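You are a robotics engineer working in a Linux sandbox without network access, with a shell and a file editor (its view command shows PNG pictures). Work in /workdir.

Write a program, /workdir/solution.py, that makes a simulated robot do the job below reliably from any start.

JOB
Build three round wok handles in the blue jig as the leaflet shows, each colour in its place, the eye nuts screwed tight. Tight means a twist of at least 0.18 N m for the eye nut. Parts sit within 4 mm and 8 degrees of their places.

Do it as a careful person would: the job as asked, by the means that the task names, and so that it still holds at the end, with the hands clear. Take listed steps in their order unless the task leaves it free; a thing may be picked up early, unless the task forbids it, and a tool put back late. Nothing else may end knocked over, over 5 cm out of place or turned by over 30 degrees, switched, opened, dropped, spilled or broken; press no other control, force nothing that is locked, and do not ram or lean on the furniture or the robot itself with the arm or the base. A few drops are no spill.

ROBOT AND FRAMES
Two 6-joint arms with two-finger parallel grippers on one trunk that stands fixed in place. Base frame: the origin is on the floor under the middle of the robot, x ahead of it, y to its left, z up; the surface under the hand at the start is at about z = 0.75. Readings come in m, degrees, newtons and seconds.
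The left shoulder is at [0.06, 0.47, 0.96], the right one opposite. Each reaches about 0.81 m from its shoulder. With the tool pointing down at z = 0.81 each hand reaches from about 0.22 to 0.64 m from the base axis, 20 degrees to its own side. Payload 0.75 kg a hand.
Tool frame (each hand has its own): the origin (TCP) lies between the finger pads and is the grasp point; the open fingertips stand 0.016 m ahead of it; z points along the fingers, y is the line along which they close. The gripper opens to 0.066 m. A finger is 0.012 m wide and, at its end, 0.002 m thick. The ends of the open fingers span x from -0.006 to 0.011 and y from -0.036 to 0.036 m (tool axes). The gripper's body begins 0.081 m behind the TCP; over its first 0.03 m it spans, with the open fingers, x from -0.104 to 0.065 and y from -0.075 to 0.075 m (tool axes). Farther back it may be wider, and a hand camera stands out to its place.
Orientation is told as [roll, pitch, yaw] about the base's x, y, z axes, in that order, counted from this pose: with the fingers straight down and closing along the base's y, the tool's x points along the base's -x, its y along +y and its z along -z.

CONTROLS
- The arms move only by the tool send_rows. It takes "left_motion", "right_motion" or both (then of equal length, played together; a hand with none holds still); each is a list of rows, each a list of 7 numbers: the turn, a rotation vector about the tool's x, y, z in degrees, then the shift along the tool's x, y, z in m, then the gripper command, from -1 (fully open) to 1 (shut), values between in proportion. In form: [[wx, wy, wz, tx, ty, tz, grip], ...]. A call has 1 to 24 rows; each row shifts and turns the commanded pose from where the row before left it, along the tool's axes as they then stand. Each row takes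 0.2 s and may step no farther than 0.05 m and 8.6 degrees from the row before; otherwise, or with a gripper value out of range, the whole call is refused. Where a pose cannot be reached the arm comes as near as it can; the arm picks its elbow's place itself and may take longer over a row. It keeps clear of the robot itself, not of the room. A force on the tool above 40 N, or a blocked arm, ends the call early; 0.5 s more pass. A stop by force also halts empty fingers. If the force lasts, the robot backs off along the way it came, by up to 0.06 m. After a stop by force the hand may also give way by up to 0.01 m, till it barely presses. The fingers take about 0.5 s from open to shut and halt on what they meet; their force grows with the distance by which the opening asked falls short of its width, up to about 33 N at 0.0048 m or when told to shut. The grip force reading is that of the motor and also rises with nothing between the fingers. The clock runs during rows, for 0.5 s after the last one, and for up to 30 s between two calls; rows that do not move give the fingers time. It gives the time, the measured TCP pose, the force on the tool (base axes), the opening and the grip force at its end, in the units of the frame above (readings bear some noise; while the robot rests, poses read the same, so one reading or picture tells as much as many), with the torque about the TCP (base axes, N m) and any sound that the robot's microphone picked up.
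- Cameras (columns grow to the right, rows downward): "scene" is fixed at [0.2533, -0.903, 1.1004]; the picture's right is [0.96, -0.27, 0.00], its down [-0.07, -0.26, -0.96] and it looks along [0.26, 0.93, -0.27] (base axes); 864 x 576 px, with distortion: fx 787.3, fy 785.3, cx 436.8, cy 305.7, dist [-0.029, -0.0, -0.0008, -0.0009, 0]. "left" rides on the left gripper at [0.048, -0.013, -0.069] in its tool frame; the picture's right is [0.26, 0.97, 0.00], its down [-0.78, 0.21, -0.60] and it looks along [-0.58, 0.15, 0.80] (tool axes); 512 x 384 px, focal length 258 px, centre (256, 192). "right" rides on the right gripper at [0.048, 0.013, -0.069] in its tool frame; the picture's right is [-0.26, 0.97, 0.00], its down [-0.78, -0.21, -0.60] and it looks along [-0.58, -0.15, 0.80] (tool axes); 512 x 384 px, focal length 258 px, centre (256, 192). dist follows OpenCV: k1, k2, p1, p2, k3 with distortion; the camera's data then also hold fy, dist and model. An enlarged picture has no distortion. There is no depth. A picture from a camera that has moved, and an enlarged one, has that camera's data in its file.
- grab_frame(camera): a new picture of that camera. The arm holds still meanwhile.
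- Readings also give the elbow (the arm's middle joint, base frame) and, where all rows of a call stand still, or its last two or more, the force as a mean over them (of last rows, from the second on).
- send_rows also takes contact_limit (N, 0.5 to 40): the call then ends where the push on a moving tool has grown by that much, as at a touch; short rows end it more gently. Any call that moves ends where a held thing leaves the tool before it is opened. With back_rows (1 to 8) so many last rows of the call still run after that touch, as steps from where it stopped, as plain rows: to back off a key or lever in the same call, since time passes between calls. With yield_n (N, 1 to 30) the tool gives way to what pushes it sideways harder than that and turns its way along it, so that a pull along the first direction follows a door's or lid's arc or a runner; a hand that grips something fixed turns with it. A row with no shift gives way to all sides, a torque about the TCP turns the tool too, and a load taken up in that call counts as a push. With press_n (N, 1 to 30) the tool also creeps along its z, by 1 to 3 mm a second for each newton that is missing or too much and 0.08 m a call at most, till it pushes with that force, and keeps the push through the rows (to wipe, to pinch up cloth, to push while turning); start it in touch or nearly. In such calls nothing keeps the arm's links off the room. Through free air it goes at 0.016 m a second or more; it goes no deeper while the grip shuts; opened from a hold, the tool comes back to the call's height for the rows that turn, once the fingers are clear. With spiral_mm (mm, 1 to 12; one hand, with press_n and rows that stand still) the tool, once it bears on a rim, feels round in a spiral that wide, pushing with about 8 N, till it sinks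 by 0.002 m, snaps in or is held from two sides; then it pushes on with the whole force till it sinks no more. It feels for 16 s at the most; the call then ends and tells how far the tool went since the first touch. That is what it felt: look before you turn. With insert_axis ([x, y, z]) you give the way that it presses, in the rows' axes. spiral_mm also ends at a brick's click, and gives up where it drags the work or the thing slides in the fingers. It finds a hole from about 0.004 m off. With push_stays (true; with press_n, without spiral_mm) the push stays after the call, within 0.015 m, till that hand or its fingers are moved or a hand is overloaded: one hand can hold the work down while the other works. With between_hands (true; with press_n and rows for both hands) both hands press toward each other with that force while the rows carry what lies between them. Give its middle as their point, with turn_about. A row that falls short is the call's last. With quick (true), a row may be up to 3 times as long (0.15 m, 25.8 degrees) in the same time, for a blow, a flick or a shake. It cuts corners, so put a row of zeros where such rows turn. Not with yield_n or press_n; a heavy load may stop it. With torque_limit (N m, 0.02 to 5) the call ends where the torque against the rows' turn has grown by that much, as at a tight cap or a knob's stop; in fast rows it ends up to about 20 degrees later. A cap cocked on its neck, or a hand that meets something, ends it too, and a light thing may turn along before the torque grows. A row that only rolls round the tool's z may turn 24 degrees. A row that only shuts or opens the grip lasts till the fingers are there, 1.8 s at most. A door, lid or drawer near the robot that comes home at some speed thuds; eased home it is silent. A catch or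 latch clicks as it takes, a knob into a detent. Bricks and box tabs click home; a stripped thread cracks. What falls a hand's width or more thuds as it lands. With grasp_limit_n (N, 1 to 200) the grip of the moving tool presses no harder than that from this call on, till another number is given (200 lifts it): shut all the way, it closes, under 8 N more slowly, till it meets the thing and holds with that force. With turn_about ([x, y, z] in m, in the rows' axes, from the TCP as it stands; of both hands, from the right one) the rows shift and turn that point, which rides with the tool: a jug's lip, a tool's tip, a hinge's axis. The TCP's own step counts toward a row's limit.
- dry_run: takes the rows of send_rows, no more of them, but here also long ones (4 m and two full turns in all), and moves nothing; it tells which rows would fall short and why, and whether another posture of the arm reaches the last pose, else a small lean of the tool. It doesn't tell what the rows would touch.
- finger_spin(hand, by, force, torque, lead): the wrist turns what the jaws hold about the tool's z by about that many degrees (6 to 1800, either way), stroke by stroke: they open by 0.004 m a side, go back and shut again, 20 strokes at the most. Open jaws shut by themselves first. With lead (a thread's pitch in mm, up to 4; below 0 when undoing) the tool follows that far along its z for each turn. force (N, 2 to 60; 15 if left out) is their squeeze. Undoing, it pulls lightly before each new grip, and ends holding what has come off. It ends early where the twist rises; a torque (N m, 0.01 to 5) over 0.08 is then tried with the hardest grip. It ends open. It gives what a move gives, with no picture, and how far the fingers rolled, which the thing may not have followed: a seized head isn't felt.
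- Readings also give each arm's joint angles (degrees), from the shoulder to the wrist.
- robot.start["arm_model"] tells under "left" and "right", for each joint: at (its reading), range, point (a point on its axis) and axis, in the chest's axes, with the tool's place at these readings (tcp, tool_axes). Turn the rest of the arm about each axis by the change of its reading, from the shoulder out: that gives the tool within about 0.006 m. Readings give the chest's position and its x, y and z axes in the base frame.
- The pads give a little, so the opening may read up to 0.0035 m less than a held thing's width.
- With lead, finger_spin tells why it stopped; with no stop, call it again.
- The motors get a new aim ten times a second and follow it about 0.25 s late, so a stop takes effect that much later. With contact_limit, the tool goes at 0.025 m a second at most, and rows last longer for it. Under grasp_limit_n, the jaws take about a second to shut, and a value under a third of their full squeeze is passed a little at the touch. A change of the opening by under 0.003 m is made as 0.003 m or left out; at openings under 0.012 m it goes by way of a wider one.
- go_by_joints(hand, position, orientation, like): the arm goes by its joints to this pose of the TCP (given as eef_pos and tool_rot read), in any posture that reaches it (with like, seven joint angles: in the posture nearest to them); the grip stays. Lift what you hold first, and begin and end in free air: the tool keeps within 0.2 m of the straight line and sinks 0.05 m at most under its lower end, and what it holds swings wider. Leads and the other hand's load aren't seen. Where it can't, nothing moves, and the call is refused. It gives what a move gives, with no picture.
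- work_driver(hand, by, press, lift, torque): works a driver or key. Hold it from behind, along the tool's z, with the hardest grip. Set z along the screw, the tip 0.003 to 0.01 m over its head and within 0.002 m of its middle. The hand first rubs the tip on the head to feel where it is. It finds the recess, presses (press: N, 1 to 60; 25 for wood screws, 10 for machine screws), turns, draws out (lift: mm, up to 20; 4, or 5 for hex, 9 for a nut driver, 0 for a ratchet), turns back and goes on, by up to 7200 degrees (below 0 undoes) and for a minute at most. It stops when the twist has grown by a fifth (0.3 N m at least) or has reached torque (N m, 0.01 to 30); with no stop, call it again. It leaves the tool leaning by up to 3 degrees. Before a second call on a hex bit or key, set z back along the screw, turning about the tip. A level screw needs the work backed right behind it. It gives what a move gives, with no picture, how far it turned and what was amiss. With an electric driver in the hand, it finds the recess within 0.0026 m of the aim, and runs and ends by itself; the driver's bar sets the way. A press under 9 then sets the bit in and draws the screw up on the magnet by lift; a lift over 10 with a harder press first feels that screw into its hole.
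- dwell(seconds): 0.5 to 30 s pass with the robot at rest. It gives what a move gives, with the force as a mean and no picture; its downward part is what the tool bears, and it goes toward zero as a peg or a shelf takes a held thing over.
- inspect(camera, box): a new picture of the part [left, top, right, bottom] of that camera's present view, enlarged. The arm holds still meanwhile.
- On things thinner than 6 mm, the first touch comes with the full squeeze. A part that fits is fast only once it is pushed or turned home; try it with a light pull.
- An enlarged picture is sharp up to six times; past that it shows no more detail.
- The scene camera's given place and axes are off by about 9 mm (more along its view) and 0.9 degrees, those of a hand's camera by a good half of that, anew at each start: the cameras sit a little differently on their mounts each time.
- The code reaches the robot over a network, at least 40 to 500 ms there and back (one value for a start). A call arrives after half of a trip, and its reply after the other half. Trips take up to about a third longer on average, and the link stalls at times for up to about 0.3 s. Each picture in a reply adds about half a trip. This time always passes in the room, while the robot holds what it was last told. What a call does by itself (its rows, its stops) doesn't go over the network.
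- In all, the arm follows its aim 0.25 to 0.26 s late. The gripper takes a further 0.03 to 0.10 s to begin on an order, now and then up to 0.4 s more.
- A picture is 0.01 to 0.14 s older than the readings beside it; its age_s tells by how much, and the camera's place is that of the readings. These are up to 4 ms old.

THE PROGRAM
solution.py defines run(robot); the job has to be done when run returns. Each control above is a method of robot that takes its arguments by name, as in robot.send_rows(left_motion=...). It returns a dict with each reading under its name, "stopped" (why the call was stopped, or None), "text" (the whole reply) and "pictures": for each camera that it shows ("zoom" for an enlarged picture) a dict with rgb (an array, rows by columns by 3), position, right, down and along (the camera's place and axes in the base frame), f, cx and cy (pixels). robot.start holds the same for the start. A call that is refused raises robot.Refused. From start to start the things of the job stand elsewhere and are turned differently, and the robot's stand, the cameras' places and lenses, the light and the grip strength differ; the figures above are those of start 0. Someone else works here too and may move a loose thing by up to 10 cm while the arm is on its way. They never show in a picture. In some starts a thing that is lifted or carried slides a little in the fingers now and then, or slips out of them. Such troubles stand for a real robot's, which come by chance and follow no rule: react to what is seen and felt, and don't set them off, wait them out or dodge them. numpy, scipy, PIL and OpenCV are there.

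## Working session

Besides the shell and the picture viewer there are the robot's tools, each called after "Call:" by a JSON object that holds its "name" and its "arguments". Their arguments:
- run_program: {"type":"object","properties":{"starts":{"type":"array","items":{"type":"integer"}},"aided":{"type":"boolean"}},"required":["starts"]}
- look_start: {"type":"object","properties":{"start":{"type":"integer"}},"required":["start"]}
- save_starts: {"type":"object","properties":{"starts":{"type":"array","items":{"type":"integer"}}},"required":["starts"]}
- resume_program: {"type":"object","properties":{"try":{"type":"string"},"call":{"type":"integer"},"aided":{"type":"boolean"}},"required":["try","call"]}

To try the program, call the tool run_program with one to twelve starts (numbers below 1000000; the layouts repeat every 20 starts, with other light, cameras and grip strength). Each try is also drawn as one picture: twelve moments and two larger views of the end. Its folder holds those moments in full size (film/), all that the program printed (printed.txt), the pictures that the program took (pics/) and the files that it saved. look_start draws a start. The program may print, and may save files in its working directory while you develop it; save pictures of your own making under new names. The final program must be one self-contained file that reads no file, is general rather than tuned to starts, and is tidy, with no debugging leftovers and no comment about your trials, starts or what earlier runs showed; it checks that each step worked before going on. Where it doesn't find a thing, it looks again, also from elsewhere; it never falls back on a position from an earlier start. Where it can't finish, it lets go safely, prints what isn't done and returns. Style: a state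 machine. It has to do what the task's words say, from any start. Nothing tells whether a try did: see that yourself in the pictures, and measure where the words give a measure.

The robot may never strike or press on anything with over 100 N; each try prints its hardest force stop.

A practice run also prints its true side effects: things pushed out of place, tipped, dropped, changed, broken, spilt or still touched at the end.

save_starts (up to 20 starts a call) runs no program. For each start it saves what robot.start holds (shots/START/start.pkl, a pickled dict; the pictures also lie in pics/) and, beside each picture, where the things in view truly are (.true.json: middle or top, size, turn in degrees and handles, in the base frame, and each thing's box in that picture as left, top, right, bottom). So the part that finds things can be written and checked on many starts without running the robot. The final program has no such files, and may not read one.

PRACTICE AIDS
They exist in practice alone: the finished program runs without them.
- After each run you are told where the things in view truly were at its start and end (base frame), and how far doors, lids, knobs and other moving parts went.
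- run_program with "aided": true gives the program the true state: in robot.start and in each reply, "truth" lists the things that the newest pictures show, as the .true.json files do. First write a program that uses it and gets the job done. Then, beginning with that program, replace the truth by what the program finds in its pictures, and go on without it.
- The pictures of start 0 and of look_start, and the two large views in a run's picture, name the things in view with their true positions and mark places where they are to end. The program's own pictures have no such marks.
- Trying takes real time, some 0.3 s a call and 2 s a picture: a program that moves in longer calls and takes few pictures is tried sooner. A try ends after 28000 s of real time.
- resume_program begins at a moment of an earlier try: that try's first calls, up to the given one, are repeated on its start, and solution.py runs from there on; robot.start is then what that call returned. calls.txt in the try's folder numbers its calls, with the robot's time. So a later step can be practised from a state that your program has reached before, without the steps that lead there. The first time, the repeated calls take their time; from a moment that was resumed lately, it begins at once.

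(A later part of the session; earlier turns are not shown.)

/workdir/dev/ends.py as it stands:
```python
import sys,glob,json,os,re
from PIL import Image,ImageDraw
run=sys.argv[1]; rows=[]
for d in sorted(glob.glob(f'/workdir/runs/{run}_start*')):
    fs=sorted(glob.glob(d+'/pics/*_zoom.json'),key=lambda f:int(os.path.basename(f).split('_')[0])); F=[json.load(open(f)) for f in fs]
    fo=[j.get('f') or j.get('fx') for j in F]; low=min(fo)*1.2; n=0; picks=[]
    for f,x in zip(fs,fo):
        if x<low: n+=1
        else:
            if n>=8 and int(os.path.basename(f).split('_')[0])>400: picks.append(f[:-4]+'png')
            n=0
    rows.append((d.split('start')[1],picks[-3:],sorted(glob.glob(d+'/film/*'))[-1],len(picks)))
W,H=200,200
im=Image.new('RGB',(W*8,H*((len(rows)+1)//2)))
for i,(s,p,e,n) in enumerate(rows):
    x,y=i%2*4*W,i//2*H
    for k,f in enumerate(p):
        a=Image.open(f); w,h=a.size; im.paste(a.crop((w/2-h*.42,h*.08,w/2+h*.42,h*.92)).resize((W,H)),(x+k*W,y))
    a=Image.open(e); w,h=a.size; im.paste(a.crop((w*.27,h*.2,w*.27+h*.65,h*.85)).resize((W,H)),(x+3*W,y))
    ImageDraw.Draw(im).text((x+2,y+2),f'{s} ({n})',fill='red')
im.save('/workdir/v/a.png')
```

Call:
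{"name": "run_program", "arguments": {"starts": [172,173,174,175,176,177,178,179,180,181,185,190], "aided": false}}

```text
start 172: the program ran to its end; ended at 2016 s after 973 calls; force stops 0; side effects: none; picture: runs/046_start172/film.png
truly, at the start (base frame, m): socket rod middle [0.623, 0.185, 0.834], turned -90.0 degrees; flame guard middle [0.54, 0.193, 0.756], turned -60.0 degrees; beech long grip middle [0.72, -0.335, 0.781], turned -85.0 degrees; red grip band middle [0.571, -0.049, 0.756], turned -66.0 degrees; green grip end middle [0.599, -0.413, 0.765], turned -70.0 degrees; socket rod middle [0.623, 0.125, 0.834], turned -90.0 degrees; flame guard middle [0.546, 0.123, 0.756], turned -104.0 degrees; green long grip middle [0.633, -0.485, 0.781], turned -70.0 degrees; white grip band middle [0.46, 0.196, 0.756], turned -98.0 degrees; black grip end middle [0.459, -0.378, 0.765], turned -129.0 degrees; socket rod middle [0.623, 0.065, 0.834], turned -90.0 degrees; flame guard middle [0.552, 0.044, 0.756], turned -74.0 degrees; black long grip middle [0.727, -0.247, 0.781], turned -73.0 degrees; yellow grip band middle [0.418, -0.001, 0.756], turned -76.0 degrees; beech grip end middle [0.596, -0.34, 0.765], turned -112.0 degrees; eye nut middle [0.476, -0.299, 0.77], turned -71.0 degrees
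truly, at the end (base frame, m): socket rod middle [0.498, -0.215, 0.836], turned -93.0 degrees; flame guard middle [0.498, -0.215, 0.797], turned -124.0 degrees; beech long grip middle [0.498, -0.045, 0.834], turned -57.0 degrees; red grip band middle [0.498, -0.045, 0.871], turned -86.0 degrees; green grip end middle [0.498, -0.045, 0.892], turned -50.0 degrees; socket rod middle [0.498, -0.13, 0.836], turned -94.0 degrees; flame guard middle [0.498, -0.13, 0.797], turned -162.0 degrees; green long grip middle [0.498, -0.13, 0.834], turned -43.0 degrees; white grip band middle [0.498, -0.13, 0.871], turned 178.0 degrees; black grip end middle [0.498, -0.13, 0.892], turned -130.0 degrees; socket rod middle [0.498, -0.045, 0.836], turned -94.0 degrees; flame guard middle [0.498, -0.045, 0.797], turned -88.0 degrees; black long grip middle [0.498, -0.215, 0.834], turned -60.0 degrees; yellow grip band middle [0.498, -0.215, 0.871], turned -88.0 degrees; beech grip end middle [0.498, -0.215, 0.892], turned -124.0 degrees; eye nut middle [0.498, -0.045, 0.927], turned -163.0 degrees
The steel socket rod is at place 1.
The steel socket rod is at place 3.
The steel socket rod is at place 1.
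The steel socket rod is at place 2.
The steel socket rod is at place 1.
The steel flame guard is at place 3.
The steel flame guard is at place 2.
Trouble: the steel flame guard is not in the fingers
The steel flame guard is at place 1.
The black long grip is at place 3.
The green long grip is at place 2.
The beech long grip is at place 1.
The yellow grip band is at place 3.
The white grip band is at place 2.
The red grip band is at place 1.
The beech grip end is at place 3.
The black grip end is at place 2.
The green grip end is at place 1.
The chrome eye nut at place 3 is tight.
The chrome eye nut at place 2 is tight.
The chrome eye nut at place 1 is tight.
The three handles are built.

start 173: the program ran to its end; ended at 1984 s after 954 calls; force stops 0; side effects: none; picture: runs/046_start173/film.png
truly, at the start (base frame, m): socket rod middle [0.623, 0.285, 0.834], turned -90.0 degrees; flame guard middle [0.515, 0.336, 0.756], turned -80.0 degrees; beech long grip middle [0.592, -0.264, 0.781], turned -70.0 degrees; red grip band middle [0.356, 0.119, 0.756], turned -90.0 degrees; green grip end middle [0.592, -0.361, 0.765], turned -81.0 degrees; socket rod middle [0.623, 0.225, 0.834], turned -90.0 degrees; flame guard middle [0.532, 0.23, 0.756], turned -75.0 degrees; green long grip middle [0.691, -0.334, 0.781], turned -116.0 degrees; white grip band middle [0.385, 0.176, 0.756], turned -104.0 degrees; black grip end middle [0.611, -0.207, 0.765], turned -56.0 degrees; socket rod middle [0.623, 0.165, 0.834], turned -90.0 degrees; flame guard middle [0.584, 0.099, 0.756], turned -90.0 degrees; black long grip middle [0.58, -0.129, 0.781], turned -92.0 degrees; yellow grip band middle [0.456, 0.164, 0.756], turned -60.0 degrees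; beech grip end middle [0.53, -0.248, 0.765], turned -70.0 degrees; eye nut middle [0.408, -0.21, 0.77], turned -59.0 degrees
truly, at the end (base frame, m): socket rod middle [0.498, -0.115, 0.836], turned -94.0 degrees; flame guard middle [0.498, -0.029, 0.797], turned -67.0 degrees; beech long grip middle [0.498, 0.055, 0.834], turned -21.0 degrees; red grip band middle [0.498, 0.055, 0.871], turned -129.0 degrees; green grip end middle [0.498, 0.055, 0.892], turned -102.0 degrees; socket rod middle [0.498, -0.03, 0.836], turned -94.0 degrees; flame guard middle [0.498, -0.116, 0.797], turned -160.0 degrees; green long grip middle [0.498, -0.03, 0.834], turned -82.0 degrees; white grip band middle [0.498, -0.03, 0.871], turned -82.0 degrees; black grip end middle [0.498, -0.03, 0.892], turned -53.0 degrees; socket rod middle [0.498, 0.055, 0.836], turned -93.0 degrees; flame guard middle [0.498, 0.055, 0.797], turned -177.0 degrees; black long grip middle [0.498, -0.116, 0.834], turned -90.0 degrees; yellow grip band middle [0.498, -0.115, 0.871], turned -118.0 degrees; beech grip end middle [0.498, -0.115, 0.892], turned -51.0 degrees; eye nut middle [0.498, 0.055, 0.927], turned -66.0 degrees
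The steel socket rod is at place 2.
The steel socket rod is at place 3.
The steel socket rod is at place 2.
The steel socket rod is at place 1.
The steel flame guard is at place 3.
The steel flame guard is at place 2.
Trouble: the steel flame guard is not in the fingers
The steel flame guard is at place 1.
The black long grip is at place 3.
The green long grip is at place 2.
The beech long grip is at place 1.
The yellow grip band is at place 3.
The white grip band is at place 2.
The red grip band is at place 1.
The beech grip end is at place 3.
The black grip end is at place 2.
The green grip end is at place 1.
The chrome eye nut at place 3 is tight.
The chrome eye nut at place 2 is tight.
The chrome eye nut at place 1 is tight.
The three handles are built.

start 174: the program ran to its end; ended at 2065 s after 948 calls; force stops 0; side effects: none; picture: runs/046_start174/film.png
truly, at the start (base frame, m): socket rod middle [0.623, 0.285, 0.834], turned -90.0 degrees; flame guard middle [0.545, 0.313, 0.756], turned -69.0 degrees; beech long grip middle [0.597, -0.272, 0.781], turned -86.0 degrees; red grip band middle [0.409, 0.102, 0.756], turned -78.0 degrees; green grip end middle [0.555, -0.384, 0.765], turned -76.0 degrees; socket rod middle [0.623, 0.225, 0.834], turned -90.0 degrees; flame guard middle [0.575, 0.09, 0.756], turned -98.0 degrees; green long grip middle [0.669, -0.332, 0.781], turned -92.0 degrees; white grip band middle [0.46, 0.288, 0.756], turned -66.0 degrees; black grip end middle [0.498, -0.279, 0.765], turned -113.0 degrees; socket rod middle [0.623, 0.165, 0.834], turned -90.0 degrees; flame guard middle [0.551, 0.157, 0.756], turned -61.0 degrees; black long grip middle [0.59, -0.154, 0.781], turned -76.0 degrees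; yellow grip band middle [0.471, 0.171, 0.756], turned -124.0 degrees; beech grip end middle [0.618, -0.213, 0.765], turned -98.0 degrees; eye nut middle [0.43, -0.172, 0.77], turned -85.0 degrees
truly, at the end (base frame, m): socket rod middle [0.498, -0.115, 0.836], turned -94.0 degrees; flame guard middle [0.498, -0.03, 0.797], turned -94.0 degrees; beech long grip middle [0.498, 0.056, 0.834], turned -124.0 degrees; red grip band middle [0.498, 0.056, 0.871], turned -113.0 degrees; green grip end middle [0.498, 0.056, 0.892], turned -22.0 degrees; socket rod middle [0.498, -0.03, 0.836], turned -93.0 degrees; flame guard middle [0.498, 0.056, 0.797], turned 172.0 degrees; green long grip middle [0.498, -0.03, 0.834], turned -86.0 degrees; white grip band middle [0.498, -0.03, 0.871], turned -146.0 degrees; black grip end middle [0.498, -0.03, 0.892], turned -75.0 degrees; socket rod middle [0.498, 0.055, 0.836], turned -93.0 degrees; flame guard middle [0.498, -0.115, 0.797], turned -149.0 degrees; black long grip middle [0.498, -0.115, 0.834], turned -102.0 degrees; yellow grip band middle [0.498, -0.115, 0.871], turned 166.0 degrees; beech grip end middle [0.498, -0.115, 0.892], turned -103.0 degrees; eye nut middle [0.498, -0.115, 0.927], turned -176.0 degrees
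The steel socket rod is at place 2.
The steel socket rod is at place 3.
The steel socket rod is at place 2.
The steel socket rod is at place 1.
The steel flame guard is at place 3.
The steel flame guard is at place 2.
The steel flame guard is at place 1.
The black long grip is at place 3.
The green long grip is at place 2.
The beech long grip is at place 1.
The yellow grip band is at place 3.
The white grip band is at place 2.
The red grip band is at place 1.
The beech grip end is at place 3.
The black grip end is at place 2.
Trouble: the green grip end is not where it was
The green grip end is at place 1.
The chrome eye nut at place 3 is tight.
The chrome eye nut at place 2 is tight.
The chrome eye nut at place 1 is tight.
The three handles are built.

start 175: the program ran to its end; ended at 2019 s after 932 calls; force stops 0; side effects: none; picture: runs/046_start175/film.png
truly, at the start (base frame, m): socket rod middle [0.623, 0.285, 0.834], turned -90.0 degrees; flame guard middle [0.531, 0.331, 0.756], turned -58.0 degrees; beech long grip middle [0.704, -0.266, 0.781], turned -55.0 degrees; red grip band middle [0.419, 0.169, 0.756], turned -80.0 degrees; green grip end middle [0.507, -0.371, 0.765], turned -100.0 degrees; socket rod middle [0.623, 0.225, 0.834], turned -90.0 degrees; flame guard middle [0.55, 0.259, 0.756], turned -102.0 degrees; green long grip middle [0.599, -0.371, 0.781], turned -108.0 degrees; white grip band middle [0.347, 0.268, 0.756], turned -78.0 degrees; black grip end middle [0.465, -0.294, 0.765], turned -65.0 degrees; socket rod middle [0.623, 0.165, 0.834], turned -90.0 degrees; flame guard middle [0.62, 0.084, 0.756], turned -103.0 degrees; black long grip middle [0.569, -0.119, 0.781], turned -89.0 degrees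; yellow grip band middle [0.491, 0.243, 0.756], turned -97.0 degrees; beech grip end middle [0.538, -0.232, 0.765], turned -56.0 degrees; eye nut middle [0.329, -0.168, 0.77], turned -83.0 degrees
truly, at the end (base frame, m): socket rod middle [0.498, -0.115, 0.836], turned -93.0 degrees; flame guard middle [0.498, -0.115, 0.797], turned -176.0 degrees; beech long grip middle [0.497, 0.055, 0.834], turned -71.0 degrees; red grip band middle [0.497, 0.055, 0.871], turned -91.0 degrees; green grip end middle [0.497, 0.055, 0.892], turned -26.0 degrees; socket rod middle [0.498, -0.03, 0.836], turned -94.0 degrees; flame guard middle [0.498, -0.03, 0.797], turned -147.0 degrees; green long grip middle [0.498, -0.03, 0.834], turned -89.0 degrees; white grip band middle [0.498, -0.03, 0.871], turned -63.0 degrees; black grip end middle [0.498, -0.03, 0.892], turned -86.0 degrees; socket rod middle [0.498, 0.055, 0.836], turned -93.0 degrees; flame guard middle [0.497, 0.055, 0.797], turned -130.0 degrees; black long grip middle [0.498, -0.115, 0.834], turned -109.0 degrees; yellow grip band middle [0.498, -0.115, 0.871], turned -160.0 degrees; beech grip end middle [0.498, -0.115, 0.892], turned -65.0 degrees; eye nut middle [0.498, -0.03, 0.927], turned -175.0 degrees
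The steel socket rod is at place 2.
The steel socket rod is at place 3.
The steel socket rod is at place 2.
The steel socket rod is at place 1.
The steel flame guard is at place 3.
The steel flame guard is at place 2.
The steel flame guard is at place 1.
The black long grip is at place 3.
The green long grip is at place 2.
The beech long grip is at place 1.
The yellow grip band is at place 3.
The white grip band is at place 2.
The red grip band is at place 1.
The beech grip end is at place 3.
The black grip end is at place 2.
The green grip end is at place 1.
The chrome eye nut at place 3 is tight.
The chrome eye nut at place 2 is tight.
The chrome eye nut at place 1 is tight.
The three handles are built.

start 176: the program ran to its end; ended at 2084 s after 977 calls; force stops 0; side effects: none; picture: runs/046_start176/film.png
truly, at the start (base frame, m): socket rod middle [0.623, 0.285, 0.834], turned -90.0 degrees; beech long grip middle [0.636, -0.271, 0.781], turned -59.0 degrees; green grip end middle [0.402, -0.299, 0.765], turned -78.0 degrees; socket rod middle [0.623, 0.225, 0.834], turned -90.0 degrees; flame guard middle [0.555, 0.23, 0.756], turned -100.0 degrees; green long grip middle [0.713, -0.29, 0.781], turned -59.0 degrees; white grip band middle [0.461, 0.294, 0.756], turned -83.0 degrees; black grip end middle [0.456, -0.267, 0.765], turned -98.0 degrees; socket rod middle [0.623, 0.165, 0.834], turned -90.0 degrees; flame guard middle [0.616, 0.063, 0.756], turned -74.0 degrees; black long grip middle [0.653, -0.182, 0.781], turned -120.0 degrees; yellow grip band middle [0.505, 0.143, 0.756], turned -78.0 degrees; beech grip end middle [0.576, -0.083, 0.765], turned -51.0 degrees; eye nut middle [0.43, -0.136, 0.77], turned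 -83.0 degrees; eye nut middle [0.415, -0.207, 0.77], turned -79.0 degrees; eye nut middle [0.386, -0.374, 0.77], turned -50.0 degrees
truly, at the end (base frame, m): socket rod middle [0.498, -0.115, 0.836], turned -94.0 degrees; flame guard middle [0.498, 0.056, 0.797], turned -131.0 degrees; beech long grip middle [0.498, 0.055, 0.834], turned -12.0 degrees; red grip band middle [0.498, 0.055, 0.871], turned -109.0 degrees; green grip end middle [0.498, 0.055, 0.892], turned -8.0 degrees; socket rod middle [0.498, -0.03, 0.836], turned -93.0 degrees; flame guard middle [0.498, -0.03, 0.797], turned 168.0 degrees; green long grip middle [0.499, -0.03, 0.834], turned -32.0 degrees; white grip band middle [0.499, -0.03, 0.871], turned -83.0 degrees; black grip end middle [0.499, -0.03, 0.892], turned -130.0 degrees; socket rod middle [0.498, 0.055, 0.836], turned -93.0 degrees; flame guard middle [0.498, -0.114, 0.797], turned 177.0 degrees; black long grip middle [0.498, -0.115, 0.834], turned -113.0 degrees; yellow grip band middle [0.498, -0.115, 0.871], turned -121.0 degrees; beech grip end middle [0.498, -0.115, 0.892], turned -68.0 degrees; eye nut middle [0.498, -0.03, 0.927], turned -161.0 degrees
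The steel socket rod is at place 2.
The steel socket rod is at place 3.
The steel socket rod is at place 2.
The steel socket rod is at place 1.
The steel flame guard is at place 3.
The steel flame guard is at place 2.
The steel flame guard is at place 1.
The black long grip is at place 3.
The green long grip is at place 2.
The beech long grip is at place 1.
The yellow grip band is at place 3.
The white grip band is at place 2.
The red grip band is at place 1.
The beech grip end is at place 3.
The black grip end is at place 2.
The green grip end is at place 1.
The chrome eye nut at place 3 is tight.
The chrome eye nut at place 2 is tight.
The chrome eye nut at place 1 is tight.
The three handles are built.

start 177: the program ran to its end; ended at 2002 s after 921 calls; force stops 0; side effects: none; picture: runs/046_start177/film.png
truly, at the start (base frame, m): socket rod middle [0.623, 0.285, 0.834], turned -90.0 degrees; flame guard middle [0.53, 0.329, 0.756], turned -94.0 degrees; beech long grip middle [0.618, -0.266, 0.781], turned -102.0 degrees; red grip band middle [0.444, 0.146, 0.756], turned -81.0 degrees; green grip end middle [0.479, -0.3, 0.765], turned -64.0 degrees; socket rod middle [0.623, 0.225, 0.834], turned -90.0 degrees; flame guard middle [0.537, 0.26, 0.756], turned -116.0 degrees; green long grip middle [0.545, -0.418, 0.781], turned -69.0 degrees; white grip band middle [0.462, 0.304, 0.756], turned -67.0 degrees; black grip end middle [0.435, -0.208, 0.765], turned -101.0 degrees; socket rod middle [0.623, 0.165, 0.834], turned -90.0 degrees; flame guard middle [0.577, 0.039, 0.756], turned -99.0 degrees; black long grip middle [0.579, -0.156, 0.781], turned -98.0 degrees; yellow grip band middle [0.549, 0.162, 0.756], turned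 -79.0 degrees; beech grip end middle [0.498, -0.198, 0.765], turned -77.0 degrees; eye nut middle [0.361, -0.147, 0.77], turned -69.0 degrees
truly, at the end (base frame, m): socket rod middle [0.498, -0.115, 0.836], turned -93.0 degrees; flame guard middle [0.498, 0.055, 0.797], turned -172.0 degrees; beech long grip middle [0.498, 0.054, 0.834], turned -64.0 degrees; red grip band middle [0.498, 0.055, 0.871], turned -105.0 degrees; green grip end middle [0.498, 0.055, 0.892], turned 3.0 degrees; flame guard middle [0.498, -0.03, 0.797], turned 170.0 degrees; green long grip middle [0.498, -0.031, 0.834], turned -48.0 degrees; white grip band middle [0.498, -0.031, 0.871], turned -50.0 degrees; black grip end middle [0.498, -0.031, 0.892], turned -122.0 degrees; socket rod middle [0.498, 0.055, 0.836], turned -93.0 degrees; flame guard middle [0.498, -0.115, 0.797], turned 161.0 degrees; black long grip middle [0.498, -0.115, 0.834], turned -143.0 degrees; yellow grip band middle [0.498, -0.115, 0.871], turned -156.0 degrees; beech grip end middle [0.498, -0.115, 0.892], turned -156.0 degrees; eye nut middle [0.498, -0.03, 0.927], turned -162.0 degrees; eye nut middle [0.498, -0.115, 0.927], turned -174.0 degrees
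The steel socket rod is at place 2.
The steel socket rod is at place 3.
The steel socket rod is at place 2.
The steel socket rod is at place 1.
The steel flame guard is at place 3.
The steel flame guard is at place 2.
The steel flame guard is at place 1.
The black long grip is at place 3.
The green long grip is at place 2.
The beech long grip is at place 1.
The yellow grip band is at place 3.
The white grip band is at place 2.
The red grip band is at place 1.
The beech grip end is at place 3.
The black grip end is at place 2.
The green grip end is at place 1.
The chrome eye nut at place 3 is tight.
The chrome eye nut at place 2 is tight.
The chrome eye nut at place 1 is tight.
The three handles are built.

start 178: the program ran to its end; ended at 2029 s after 970 calls; force stops 0; side effects: none; picture: runs/046_start178/film.png
truly, at the start (base frame, m): socket rod middle [0.623, 0.285, 0.834], turned -90.0 degrees; flame guard middle [0.548, 0.299, 0.756], turned -68.0 degrees; beech long grip middle [0.605, -0.225, 0.781], turned -65.0 degrees; red grip band middle [0.354, 0.158, 0.756], turned -114.0 degrees; green grip end middle [0.441, -0.234, 0.765], turned -89.0 degrees; socket rod middle [0.623, 0.225, 0.834], turned -90.0 degrees; flame guard middle [0.528, 0.227, 0.756], turned -83.0 degrees; green long grip middle [0.664, -0.368, 0.781], turned -119.0 degrees; white grip band middle [0.338, 0.309, 0.756], turned -119.0 degrees; black grip end middle [0.594, -0.283, 0.765], turned -103.0 degrees; socket rod middle [0.623, 0.165, 0.834], turned -90.0 degrees; flame guard middle [0.532, 0.146, 0.756], turned -85.0 degrees; black long grip middle [0.609, -0.139, 0.781], turned -90.0 degrees; yellow grip band middle [0.445, 0.257, 0.756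], turned -57.0 degrees; beech grip end middle [0.544, -0.236, 0.765], turned -86.0 degrees; eye nut middle [0.389, -0.098, 0.77], turned -52.0 degrees
truly, at the end (base frame, m): socket rod middle [0.498, -0.115, 0.836], turned -93.0 degrees; flame guard middle [0.498, -0.115, 0.797], turned -173.0 degrees; beech long grip middle [0.498, 0.055, 0.834], turned -86.0 degrees; red grip band middle [0.498, 0.055, 0.871], turned -118.0 degrees; green grip end middle [0.498, 0.055, 0.892], turned -40.0 degrees; socket rod middle [0.498, -0.03, 0.836], turned -94.0 degrees; flame guard middle [0.498, 0.055, 0.797], turned -136.0 degrees; green long grip middle [0.498, -0.029, 0.834], turned -86.0 degrees; white grip band middle [0.498, -0.029, 0.871], turned 158.0 degrees; black grip end middle [0.498, -0.03, 0.892], turned -81.0 degrees; socket rod middle [0.498, 0.055, 0.836], turned -94.0 degrees; flame guard middle [0.498, -0.029, 0.797], turned -60.0 degrees; black long grip middle [0.498, -0.115, 0.834], turned -87.0 degrees; yellow grip band middle [0.498, -0.115, 0.871], turned -121.0 degrees; beech grip end middle [0.498, -0.115, 0.892], turned -91.0 degrees; eye nut middle [0.498, 0.055, 0.927], turned -73.0 degrees
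The steel socket rod is at place 2.
The steel socket rod is at place 3.
The steel socket rod is at place 2.
The steel socket rod is at place 1.
The steel flame guard is at place 3.
The steel flame guard is at place 2.
The steel flame guard is at place 1.
The black long grip is at place 3.
Trouble: the green long grip has slid in the fingers
The green long grip is at place 2.
The beech long grip is at place 1.
The yellow grip band is at place 3.
The white grip band is at place 2.
The red grip band is at place 1.
The beech grip end is at place 3.
The black grip end is at place 2.
The green grip end is at place 1.
The chrome eye nut at place 3 is tight.
Trouble: there is no free way for the right hand
The chrome eye nut at place 2 is tight.
The chrome eye nut at place 1 is tight.
The three handles are built.

start 179: the program ran to its end; ended at 2071 s after 1024 calls; force stops 0; side effects: none; picture: runs/046_start179/film.png
truly, at the start (base frame, m): socket rod middle [0.623, 0.285, 0.834], turned -90.0 degrees; flame guard middle [0.549, 0.343, 0.756], turned -77.0 degrees; beech long grip middle [0.652, -0.288, 0.781], turned -78.0 degrees; red grip band middle [0.375, 0.067, 0.756], turned -75.0 degrees; green grip end middle [0.395, -0.364, 0.765], turned -97.0 degrees; socket rod middle [0.623, 0.225, 0.834], turned -90.0 degrees; flame guard middle [0.552, 0.226, 0.756], turned -79.0 degrees; green long grip middle [0.71, -0.297, 0.781], turned -111.0 degrees; white grip band middle [0.406, 0.319, 0.756], turned -88.0 degrees; black grip end middle [0.538, -0.312, 0.765], turned -80.0 degrees; socket rod middle [0.623, 0.165, 0.834], turned -90.0 degrees; flame guard middle [0.513, 0.164, 0.756], turned -89.0 degrees; black long grip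 middle [0.594, -0.23, 0.781], turned -69.0 degrees; yellow grip band middle [0.495, 0.266, 0.756], turned -84.0 degrees; beech grip end middle [0.598, -0.172, 0.765], turned -58.0 degrees; eye nut middle [0.389, -0.086, 0.77], turned -53.0 degrees
truly, at the end (base frame, m): socket rod middle [0.498, -0.115, 0.836], turned -94.0 degrees; flame guard middle [0.498, 0.054, 0.797], turned -133.0 degrees; beech long grip middle [0.498, 0.054, 0.834], turned -42.0 degrees; red grip band middle [0.498, 0.054, 0.871], turned -81.0 degrees; green grip end middle [0.498, 0.054, 0.892], turned -144.0 degrees; socket rod middle [0.498, -0.03, 0.836], turned -94.0 degrees; flame guard middle [0.498, -0.03, 0.797], turned -103.0 degrees; green long grip middle [0.498, -0.03, 0.834], turned -67.0 degrees; white grip band middle [0.498, -0.03, 0.871], turned -69.0 degrees; black grip end middle [0.498, -0.03, 0.892], turned -83.0 degrees; socket rod middle [0.498, 0.055, 0.836], turned -93.0 degrees; flame guard middle [0.498, -0.115, 0.797], turned 175.0 degrees; black long grip middle [0.498, -0.115, 0.834], turned -77.0 degrees; yellow grip band middle [0.498, -0.115, 0.871], turned -167.0 degrees; beech grip end middle [0.498, -0.115, 0.892], turned -42.0 degrees; eye nut middle [0.498, 0.055, 0.927], turned -62.0 degrees
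The steel socket rod is at place 2.
The steel socket rod is at place 3.
The steel socket rod is at place 2.
The steel socket rod is at place 1.
The steel flame guard is at place 3.
The steel flame guard is at place 2.
The steel flame guard is at place 1.
The black long grip is at place 3.
The green long grip is at place 2.
The beech long grip is at place 1.
The yellow grip band is at place 3.
The white grip band is at place 2.
The red grip band is at place 1.
The beech grip end is at place 3.
The black grip end is at place 2.
The green grip end is at place 1.
The chrome eye nut at place 3 is tight.
The chrome eye nut at place 2 is tight.
The chrome eye nut at place 1 is tight.
The three handles are built.

start 180: the program ran to its end; ended at 1954 s after 874 calls; force stops 0; side effects: none; picture: runs/046_start180/film.png
truly, at the start (base frame, m): socket rod middle [0.623, 0.285, 0.834], turned -90.0 degrees; flame guard middle [0.521, 0.33, 0.756], turned -104.0 degrees; beech long grip middle [0.597, -0.258, 0.781], turned -105.0 degrees; red grip band middle [0.467, 0.146, 0.756], turned -98.0 degrees; green grip end middle [0.48, -0.403, 0.765], turned -107.0 degrees; socket rod middle [0.623, 0.225, 0.834], turned -90.0 degrees; flame guard middle [0.399, 0.179, 0.756], turned -61.0 degrees; green long grip middle [0.564, -0.418, 0.781], turned -58.0 degrees; white grip band middle [0.445, 0.338, 0.756], turned -80.0 degrees; black grip end middle [0.437, -0.272, 0.765], turned -103.0 degrees; socket rod middle [0.623, 0.165, 0.834], turned -90.0 degrees; flame guard middle [0.53, 0.192, 0.756], turned -102.0 degrees; black long grip middle [0.657, -0.11, 0.781], turned -70.0 degrees; yellow grip band middle [0.467, 0.201, 0.756],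 turned -92.0 degrees; beech grip end middle [0.626, -0.196, 0.765], turned -127.0 degrees; eye nut middle [0.369, -0.112, 0.77], turned -124.0 degrees
truly, at the end (base frame, m): socket rod middle [0.498, -0.115, 0.836], turned -94.0 degrees; flame guard middle [0.498, -0.03, 0.797], turned 176.0 degrees; beech long grip middle [0.498, 0.055, 0.834], turned -73.0 degrees; red grip band middle [0.498, 0.055, 0.871], turned -125.0 degrees; green grip end middle [0.498, 0.055, 0.892], turned -151.0 degrees; socket rod middle [0.498, -0.03, 0.836], turned -93.0 degrees; flame guard middle [0.498, 0.055, 0.797], turned -67.0 degrees; green long grip middle [0.498, -0.03, 0.834], turned -21.0 degrees; white grip band middle [0.498, -0.03, 0.871], turned -67.0 degrees; black grip end middle [0.498, -0.03, 0.892], turned -135.0 degrees; socket rod middle [0.498, 0.055, 0.836], turned -93.0 degrees; flame guard middle [0.498, -0.115, 0.797], turned 163.0 degrees; black long grip middle [0.499, -0.115, 0.834], turned -105.0 degrees; yellow grip band middle [0.498, -0.115, 0.871], turned -169.0 degrees; beech grip end middle [0.498, -0.115, 0.892], turned -137.0 degrees; eye nut middle [0.498, -0.115, 0.927], turned 178.0 degrees
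The steel socket rod is at place 2.
The steel socket rod is at place 3.
The steel socket rod is at place 2.
The steel socket rod is at place 1.
The steel flame guard is at place 3.
The steel flame guard is at place 2.
The steel flame guard is at place 1.
The black long grip is at place 3.
The green long grip is at place 2.
The beech long grip is at place 1.
The yellow grip band is at place 3.
The white grip band is at place 2.
The red grip band is at place 1.
The beech grip end is at place 3.
The black grip end is at place 2.
The green grip end is at place 1.
The chrome eye nut at place 3 is tight.
The chrome eye nut at place 2 is tight.
The chrome eye nut at place 1 is tight.
The three handles are built.

start 181: the program ran to its end; ended at 2238 s after 943 calls; force stops 0; side effects: none; picture: runs/046_start181/film.png
truly, at the start (base frame, m): socket rod middle [0.623, 0.285, 0.834], turned -90.0 degrees; flame guard middle [0.523, 0.326, 0.756], turned -93.0 degrees; beech long grip middle [0.652, -0.3, 0.781], turned -79.0 degrees; red grip band middle [0.368, 0.03, 0.756], turned -89.0 degrees; green grip end middle [0.603, -0.221, 0.765], turned -62.0 degrees; socket rod middle [0.623, 0.225, 0.834], turned -90.0 degrees; flame guard middle [0.538, 0.223, 0.756], turned -104.0 degrees; green long grip middle [0.506, -0.414, 0.781], turned -99.0 degrees; white grip band middle [0.343, 0.312, 0.756], turned -94.0 degrees; black grip end middle [0.495, -0.314, 0.765], turned -102.0 degrees; socket rod middle [0.623, 0.165, 0.834], turned -90.0 degrees; flame guard middle [0.583, 0.039, 0.756], turned -62.0 degrees; black long grip middle [0.616, -0.147, 0.781], turned -89.0 degrees; yellow grip band middle [0.391, 0.19, 0.756], turned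 -104.0 degrees; beech grip end middle [0.541, -0.215, 0.765], turned -85.0 degrees; eye nut middle [0.413, -0.214, 0.77], turned -77.0 degrees
truly, at the end (base frame, m): socket rod middle [0.498, -0.115, 0.836], turned -94.0 degrees; flame guard middle [0.498, 0.055, 0.797], turned -157.0 degrees; beech long grip middle [0.498, 0.055, 0.834], turned -55.0 degrees; red grip band middle [0.498, 0.055, 0.871], turned -109.0 degrees; green grip end middle [0.498, 0.055, 0.892], turned -96.0 degrees; socket rod middle [0.498, -0.03, 0.836], turned -94.0 degrees; flame guard middle [0.498, -0.029, 0.797], turned -130.0 degrees; green long grip middle [0.499, -0.03, 0.834], turned -49.0 degrees; white grip band middle [0.498, -0.03, 0.871], turned -74.0 degrees; black grip end middle [0.498, -0.03, 0.892], turned -127.0 degrees; socket rod middle [0.498, 0.055, 0.836], turned -94.0 degrees; flame guard middle [0.499, -0.115, 0.797], turned -85.0 degrees; black long grip middle [0.498, -0.115, 0.834], turned -100.0 degrees; yellow grip band middle [0.498, -0.115, 0.871], turned -136.0 degrees; beech grip end middle [0.498, -0.115, 0.892], turned -71.0 degrees; eye nut middle [0.498, -0.03, 0.927], turned -172.0 degrees
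Trouble: the steel flame guard is not where it was
The steel socket rod is at place 2.
The steel socket rod is at place 3.
The steel socket rod is at place 2.
The steel socket rod is at place 1.
The steel flame guard is at place 3.
The steel flame guard is at place 2.
The steel flame guard is at place 1.
The black long grip is at place 3.
The green long grip is at place 2.
The beech long grip is at place 1.
The yellow grip band is at place 3.
The white grip band is at place 2.
The red grip band is at place 1.
The beech grip end is at place 3.
The black grip end is at place 2.
The green grip end is at place 1.
The chrome eye nut at place 3 is tight.
The chrome eye nut at place 2 is tight.
The chrome eye nut at place 1 is tight.
The three handles are built.

start 185: the program ran to its end; ended at 1835 s after 932 calls; force stops 0; side effects: none; picture: runs/046_start185/film.png
truly, at the start (base frame, m): socket rod middle [0.623, 0.285, 0.834], turned -90.0 degrees; flame guard middle [0.406, 0.245, 0.756], turned -115.0 degrees; beech long grip middle [0.587, -0.261, 0.781], turned -121.0 degrees; red grip band middle [0.368, 0.021, 0.756], turned -95.0 degrees; green grip end middle [0.516, -0.371, 0.765], turned -55.0 degrees; socket rod middle [0.623, 0.225, 0.834], turned -90.0 degrees; flame guard middle [0.543, 0.241, 0.756], turned -117.0 degrees; green long grip middle [0.709, -0.321, 0.781], turned -64.0 degrees; white grip band middle [0.45, 0.338, 0.756], turned -72.0 degrees; black grip end middle [0.456, -0.31, 0.765], turned -67.0 degrees; socket rod middle [0.623, 0.165, 0.834], turned -90.0 degrees; flame guard middle [0.401, 0.141, 0.756], turned -89.0 degrees; black long grip middle [0.642, -0.201, 0.781], turned -124.0 degrees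; yellow grip band middle [0.544, 0.159, 0.756], turned -125.0 degrees; beech grip end middle [0.489, -0.236, 0.765], turned -98.0 degrees; eye nut middle [0.378, -0.152, 0.77], turned -124.0 degrees
truly, at the end (base frame, m): socket rod middle [0.498, -0.115, 0.836], turned -94.0 degrees; flame guard middle [0.498, 0.055, 0.797], turned -123.0 degrees; beech long grip middle [0.498, 0.055, 0.834], turned -139.0 degrees; red grip band middle [0.498, 0.055, 0.871], turned -96.0 degrees; green grip end middle [0.498, 0.055, 0.892], turned 12.0 degrees; socket rod middle [0.498, -0.03, 0.836], turned -94.0 degrees; flame guard middle [0.498, -0.03, 0.797], turned -135.0 degrees; green long grip middle [0.498, -0.03, 0.834], turned -25.0 degrees; white grip band middle [0.498, -0.03, 0.871], turned -51.0 degrees; black grip end middle [0.498, -0.03, 0.892], turned -80.0 degrees; socket rod middle [0.498, 0.055, 0.836], turned -94.0 degrees; flame guard middle [0.498, -0.115, 0.797], turned -134.0 degrees; black long grip middle [0.498, -0.115, 0.834], turned -122.0 degrees; yellow grip band middle [0.498, -0.115, 0.871], turned 154.0 degrees; beech grip end middle [0.498, -0.115, 0.892], turned -124.0 degrees; eye nut middle [0.498, -0.115, 0.927], turned -159.0 degrees
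The steel socket rod is at place 2.
The steel socket rod is at place 3.
The steel socket rod is at place 2.
The steel socket rod is at place 1.
The steel flame guard is at place 3.
The steel flame guard is at place 2.
The steel flame guard is at place 1.
The black long grip is at place 3.
The green long grip is at place 2.
The beech long grip is at place 1.
Trouble: the yellow grip band is not where it was
The yellow grip band is at place 3.
The white grip band is at place 2.
The red grip band is at place 1.
The beech grip end is at place 3.
The black grip end is at place 2.
The green grip end is at place 1.
The chrome eye nut at place 3 is tight.
The chrome eye nut at place 2 is tight.
The chrome eye nut at place 1 is tight.
The three handles are built.

start 190: the program ran to its end; ended at 2206 s after 963 calls; force stops 0; side effects: none; picture: runs/046_start190/film.png
truly, at the start (base frame, m): socket rod middle [0.623, 0.285, 0.834], turned -90.0 degrees; flame guard middle [0.405, 0.267, 0.756], turned -60.0 degrees; beech long grip middle [0.606, -0.339, 0.781], turned -81.0 degrees; red grip band middle [0.42, 0.15, 0.756], turned -106.0 degrees; green grip end middle [0.467, -0.367, 0.765], turned -93.0 degrees; socket rod middle [0.623, 0.225, 0.834], turned -90.0 degrees; flame guard middle [0.549, 0.238, 0.756], turned -109.0 degrees; green long grip middle [0.686, -0.278, 0.781], turned -84.0 degrees; white grip band middle [0.471, 0.274, 0.756], turned -89.0 degrees; black grip end middle [0.472, -0.212, 0.765], turned -69.0 degrees; socket rod middle [0.623, 0.165, 0.834], turned -90.0 degrees; flame guard middle [0.604, 0.075, 0.756], turned -97.0 degrees; black long grip middle [0.606, -0.209, 0.781], turned -68.0 degrees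; yellow grip band middle [0.494, 0.173, 0.756], turned -109.0 degrees; beech grip end middle [0.589, -0.081, 0.765], turned -97.0 degrees; eye nut middle [0.372, -0.145, 0.77], turned -117.0 degrees
truly, at the end (base frame, m): socket rod middle [0.498, -0.115, 0.836], turned -93.0 degrees; flame guard middle [0.499, 0.055, 0.797], turned -50.0 degrees; beech long grip middle [0.499, 0.055, 0.834], turned -38.0 degrees; red grip band middle [0.498, 0.055, 0.871], turned -130.0 degrees; green grip end middle [0.498, 0.055, 0.892], turned -138.0 degrees; socket rod middle [0.498, -0.03, 0.836], turned -93.0 degrees; flame guard middle [0.498, -0.03, 0.797], turned -93.0 degrees; green long grip middle [0.498, -0.031, 0.834], turned -31.0 degrees; white grip band middle [0.498, -0.031, 0.871], turned -67.0 degrees; black grip end middle [0.498, -0.031, 0.892], turned -31.0 degrees; socket rod middle [0.498, 0.055, 0.836], turned -94.0 degrees; flame guard middle [0.498, -0.115, 0.797], turned 155.0 degrees; black long grip middle [0.498, -0.115, 0.834], turned -81.0 degrees; yellow grip band middle [0.498, -0.116, 0.871], turned 174.0 degrees; beech grip end middle [0.498, -0.116, 0.892], turned -122.0 degrees; eye nut middle [0.498, -0.115, 0.927], turned -167.0 degrees
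The steel socket rod is at place 2.
The steel socket rod is at place 3.
The steel socket rod is at place 2.
The steel socket rod is at place 1.
The steel flame guard is at place 3.
The steel flame guard is at place 2.
The steel flame guard is at place 1.
The black long grip is at place 3.
The green long grip is at place 2.
The beech long grip is at place 1.
The yellow grip band is at place 3.
The white grip band is at place 2.
The red grip band is at place 1.
The beech grip end is at place 3.
The black grip end is at place 2.
The green grip end is at place 1.
The chrome eye nut at place 3 is tight.
The chrome eye nut at place 2 is tight.
The chrome eye nut at place 1 is tight.
The three handles are built.
```

```bash
cd /workdir && cp solution.py final_v4.py.txt && cp -r src src_bak10 && md5sum solution.py && wc -l solution.py && ls && python3 dev/ends.py 046
```

```text
a39acf2036abfe989860493951114f28  solution.py
1986 solution.py
build.sh
dev
final.sh
final_v1.py.txt
final_v2.py.txt
final_v3.py.txt
final_v4.py.txt
last.sh
mont.py
pics
runs
shots
solution.py
src
src_bak1
src_bak10
src_bak2
src_bak3
src_bak4
src_bak5
src_bak6
src_bak7
src_bak8
src_bak9
start0
v
```

View /workdir/v/a.png

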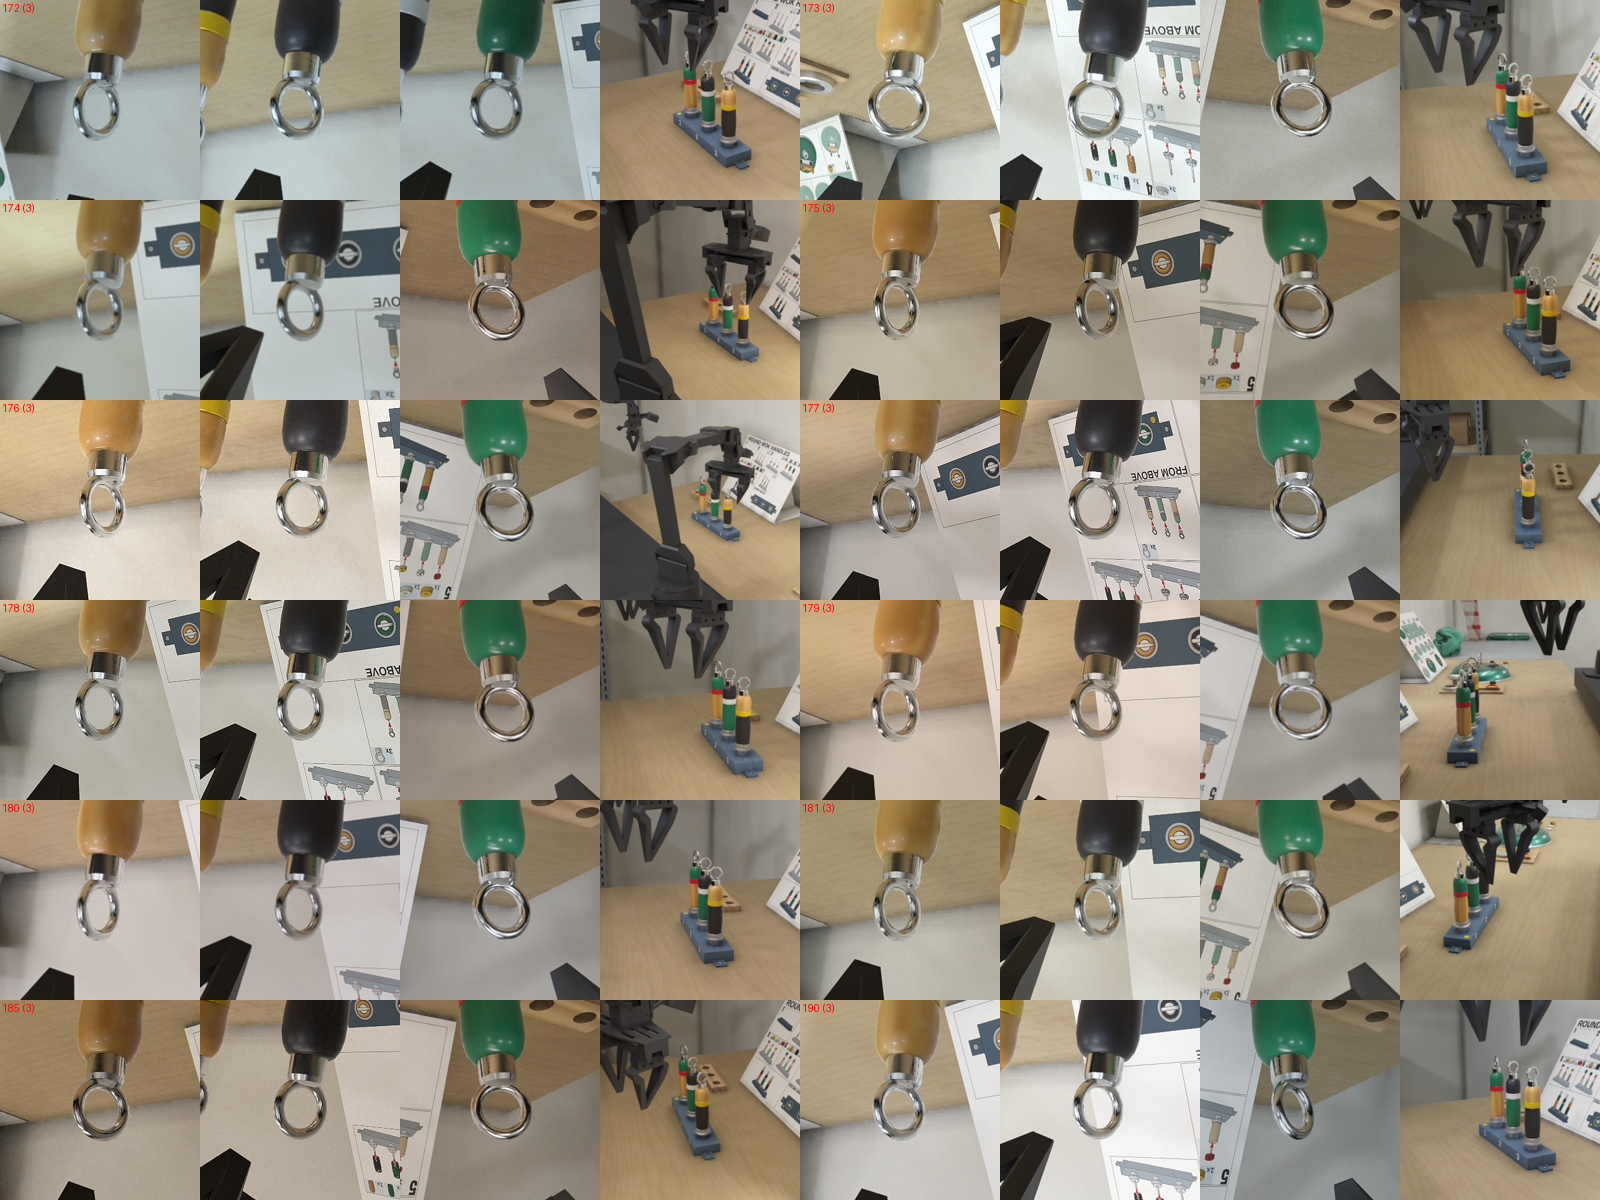

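```bash
cd /workdir && cat dev/ends.py && ls runs | tail -20 && ls runs/046* | head -40
```

```text
import sys,glob,json,os,re
from PIL import Image,ImageDraw
run=sys.argv[1]; rows=[]
for d in sorted(glob.glob(f'/workdir/runs/{run}_start*')):
    fs=sorted(glob.glob(d+'/pics/*_zoom.json'),key=lambda f:int(os.path.basename(f).split('_')[0])); F=[json.load(open(f)) for f in fs]
    fo=[j.get('f') or j.get('fx') for j in F]; low=min(fo)*1.2; n=0; picks=[]
    for f,x in zip(fs,fo):
        if x<low: n+=1
        else:
            if n>=8 and int(os.path.basename(f).split('_')[0])>400: picks.append(f[:-4]+'png')
            n=0
    rows.append((d.split('start')[1],picks[-3:],sorted(glob.glob(d+'/film/*'))[-1],len(picks)))
W,H=200,200
im=Image.new('RGB',(W*8,H*((len(rows)+1)//2)))
for i,(s,p,e,n) in enumerate(rows):
    x,y=i%2*4*W,i//2*H
    for k,f in enumerate(p):
        a=Image.open(f); w,h=a.size; im.paste(a.crop((w/2-h*.42,h*.08,w/2+h*.42,h*.92)).resize((W,H)),(x+k*W,y))
    a=Image.open(e); w,h=a.size; im.paste(a.crop((w*.27,h*.2,w*.27+h*.65,h*.85)).resize((W,H)),(x+3*W,y))
    ImageDraw.Draw(im).text((x+2,y+2),f'{s} ({n})',fill='red')
im.save('/workdir/v/a.png')
039_start165
039_start170
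040_start170
041_start170
042_start151
043_start145
044_start140
045_start154
046_start172
046_start173
046_start174
046_start175
046_start176
046_start177
046_start178
046_start179
046_start180
046_start181
046_start185
046_start190
runs/046_start172:
calls.txt
film
film.png
pics
printed.txt
solution.py

runs/046_start173:
calls.txt
film
film.png
pics
printed.txt
solution.py

runs/046_start174:
calls.txt
film
film.png
pics
printed.txt
solution.py

runs/046_start175:
calls.txt
film
film.png
pics
printed.txt
solution.py

runs/046_start176:
calls.txt
film
film.png
pics
printed.txt
solution.py
```

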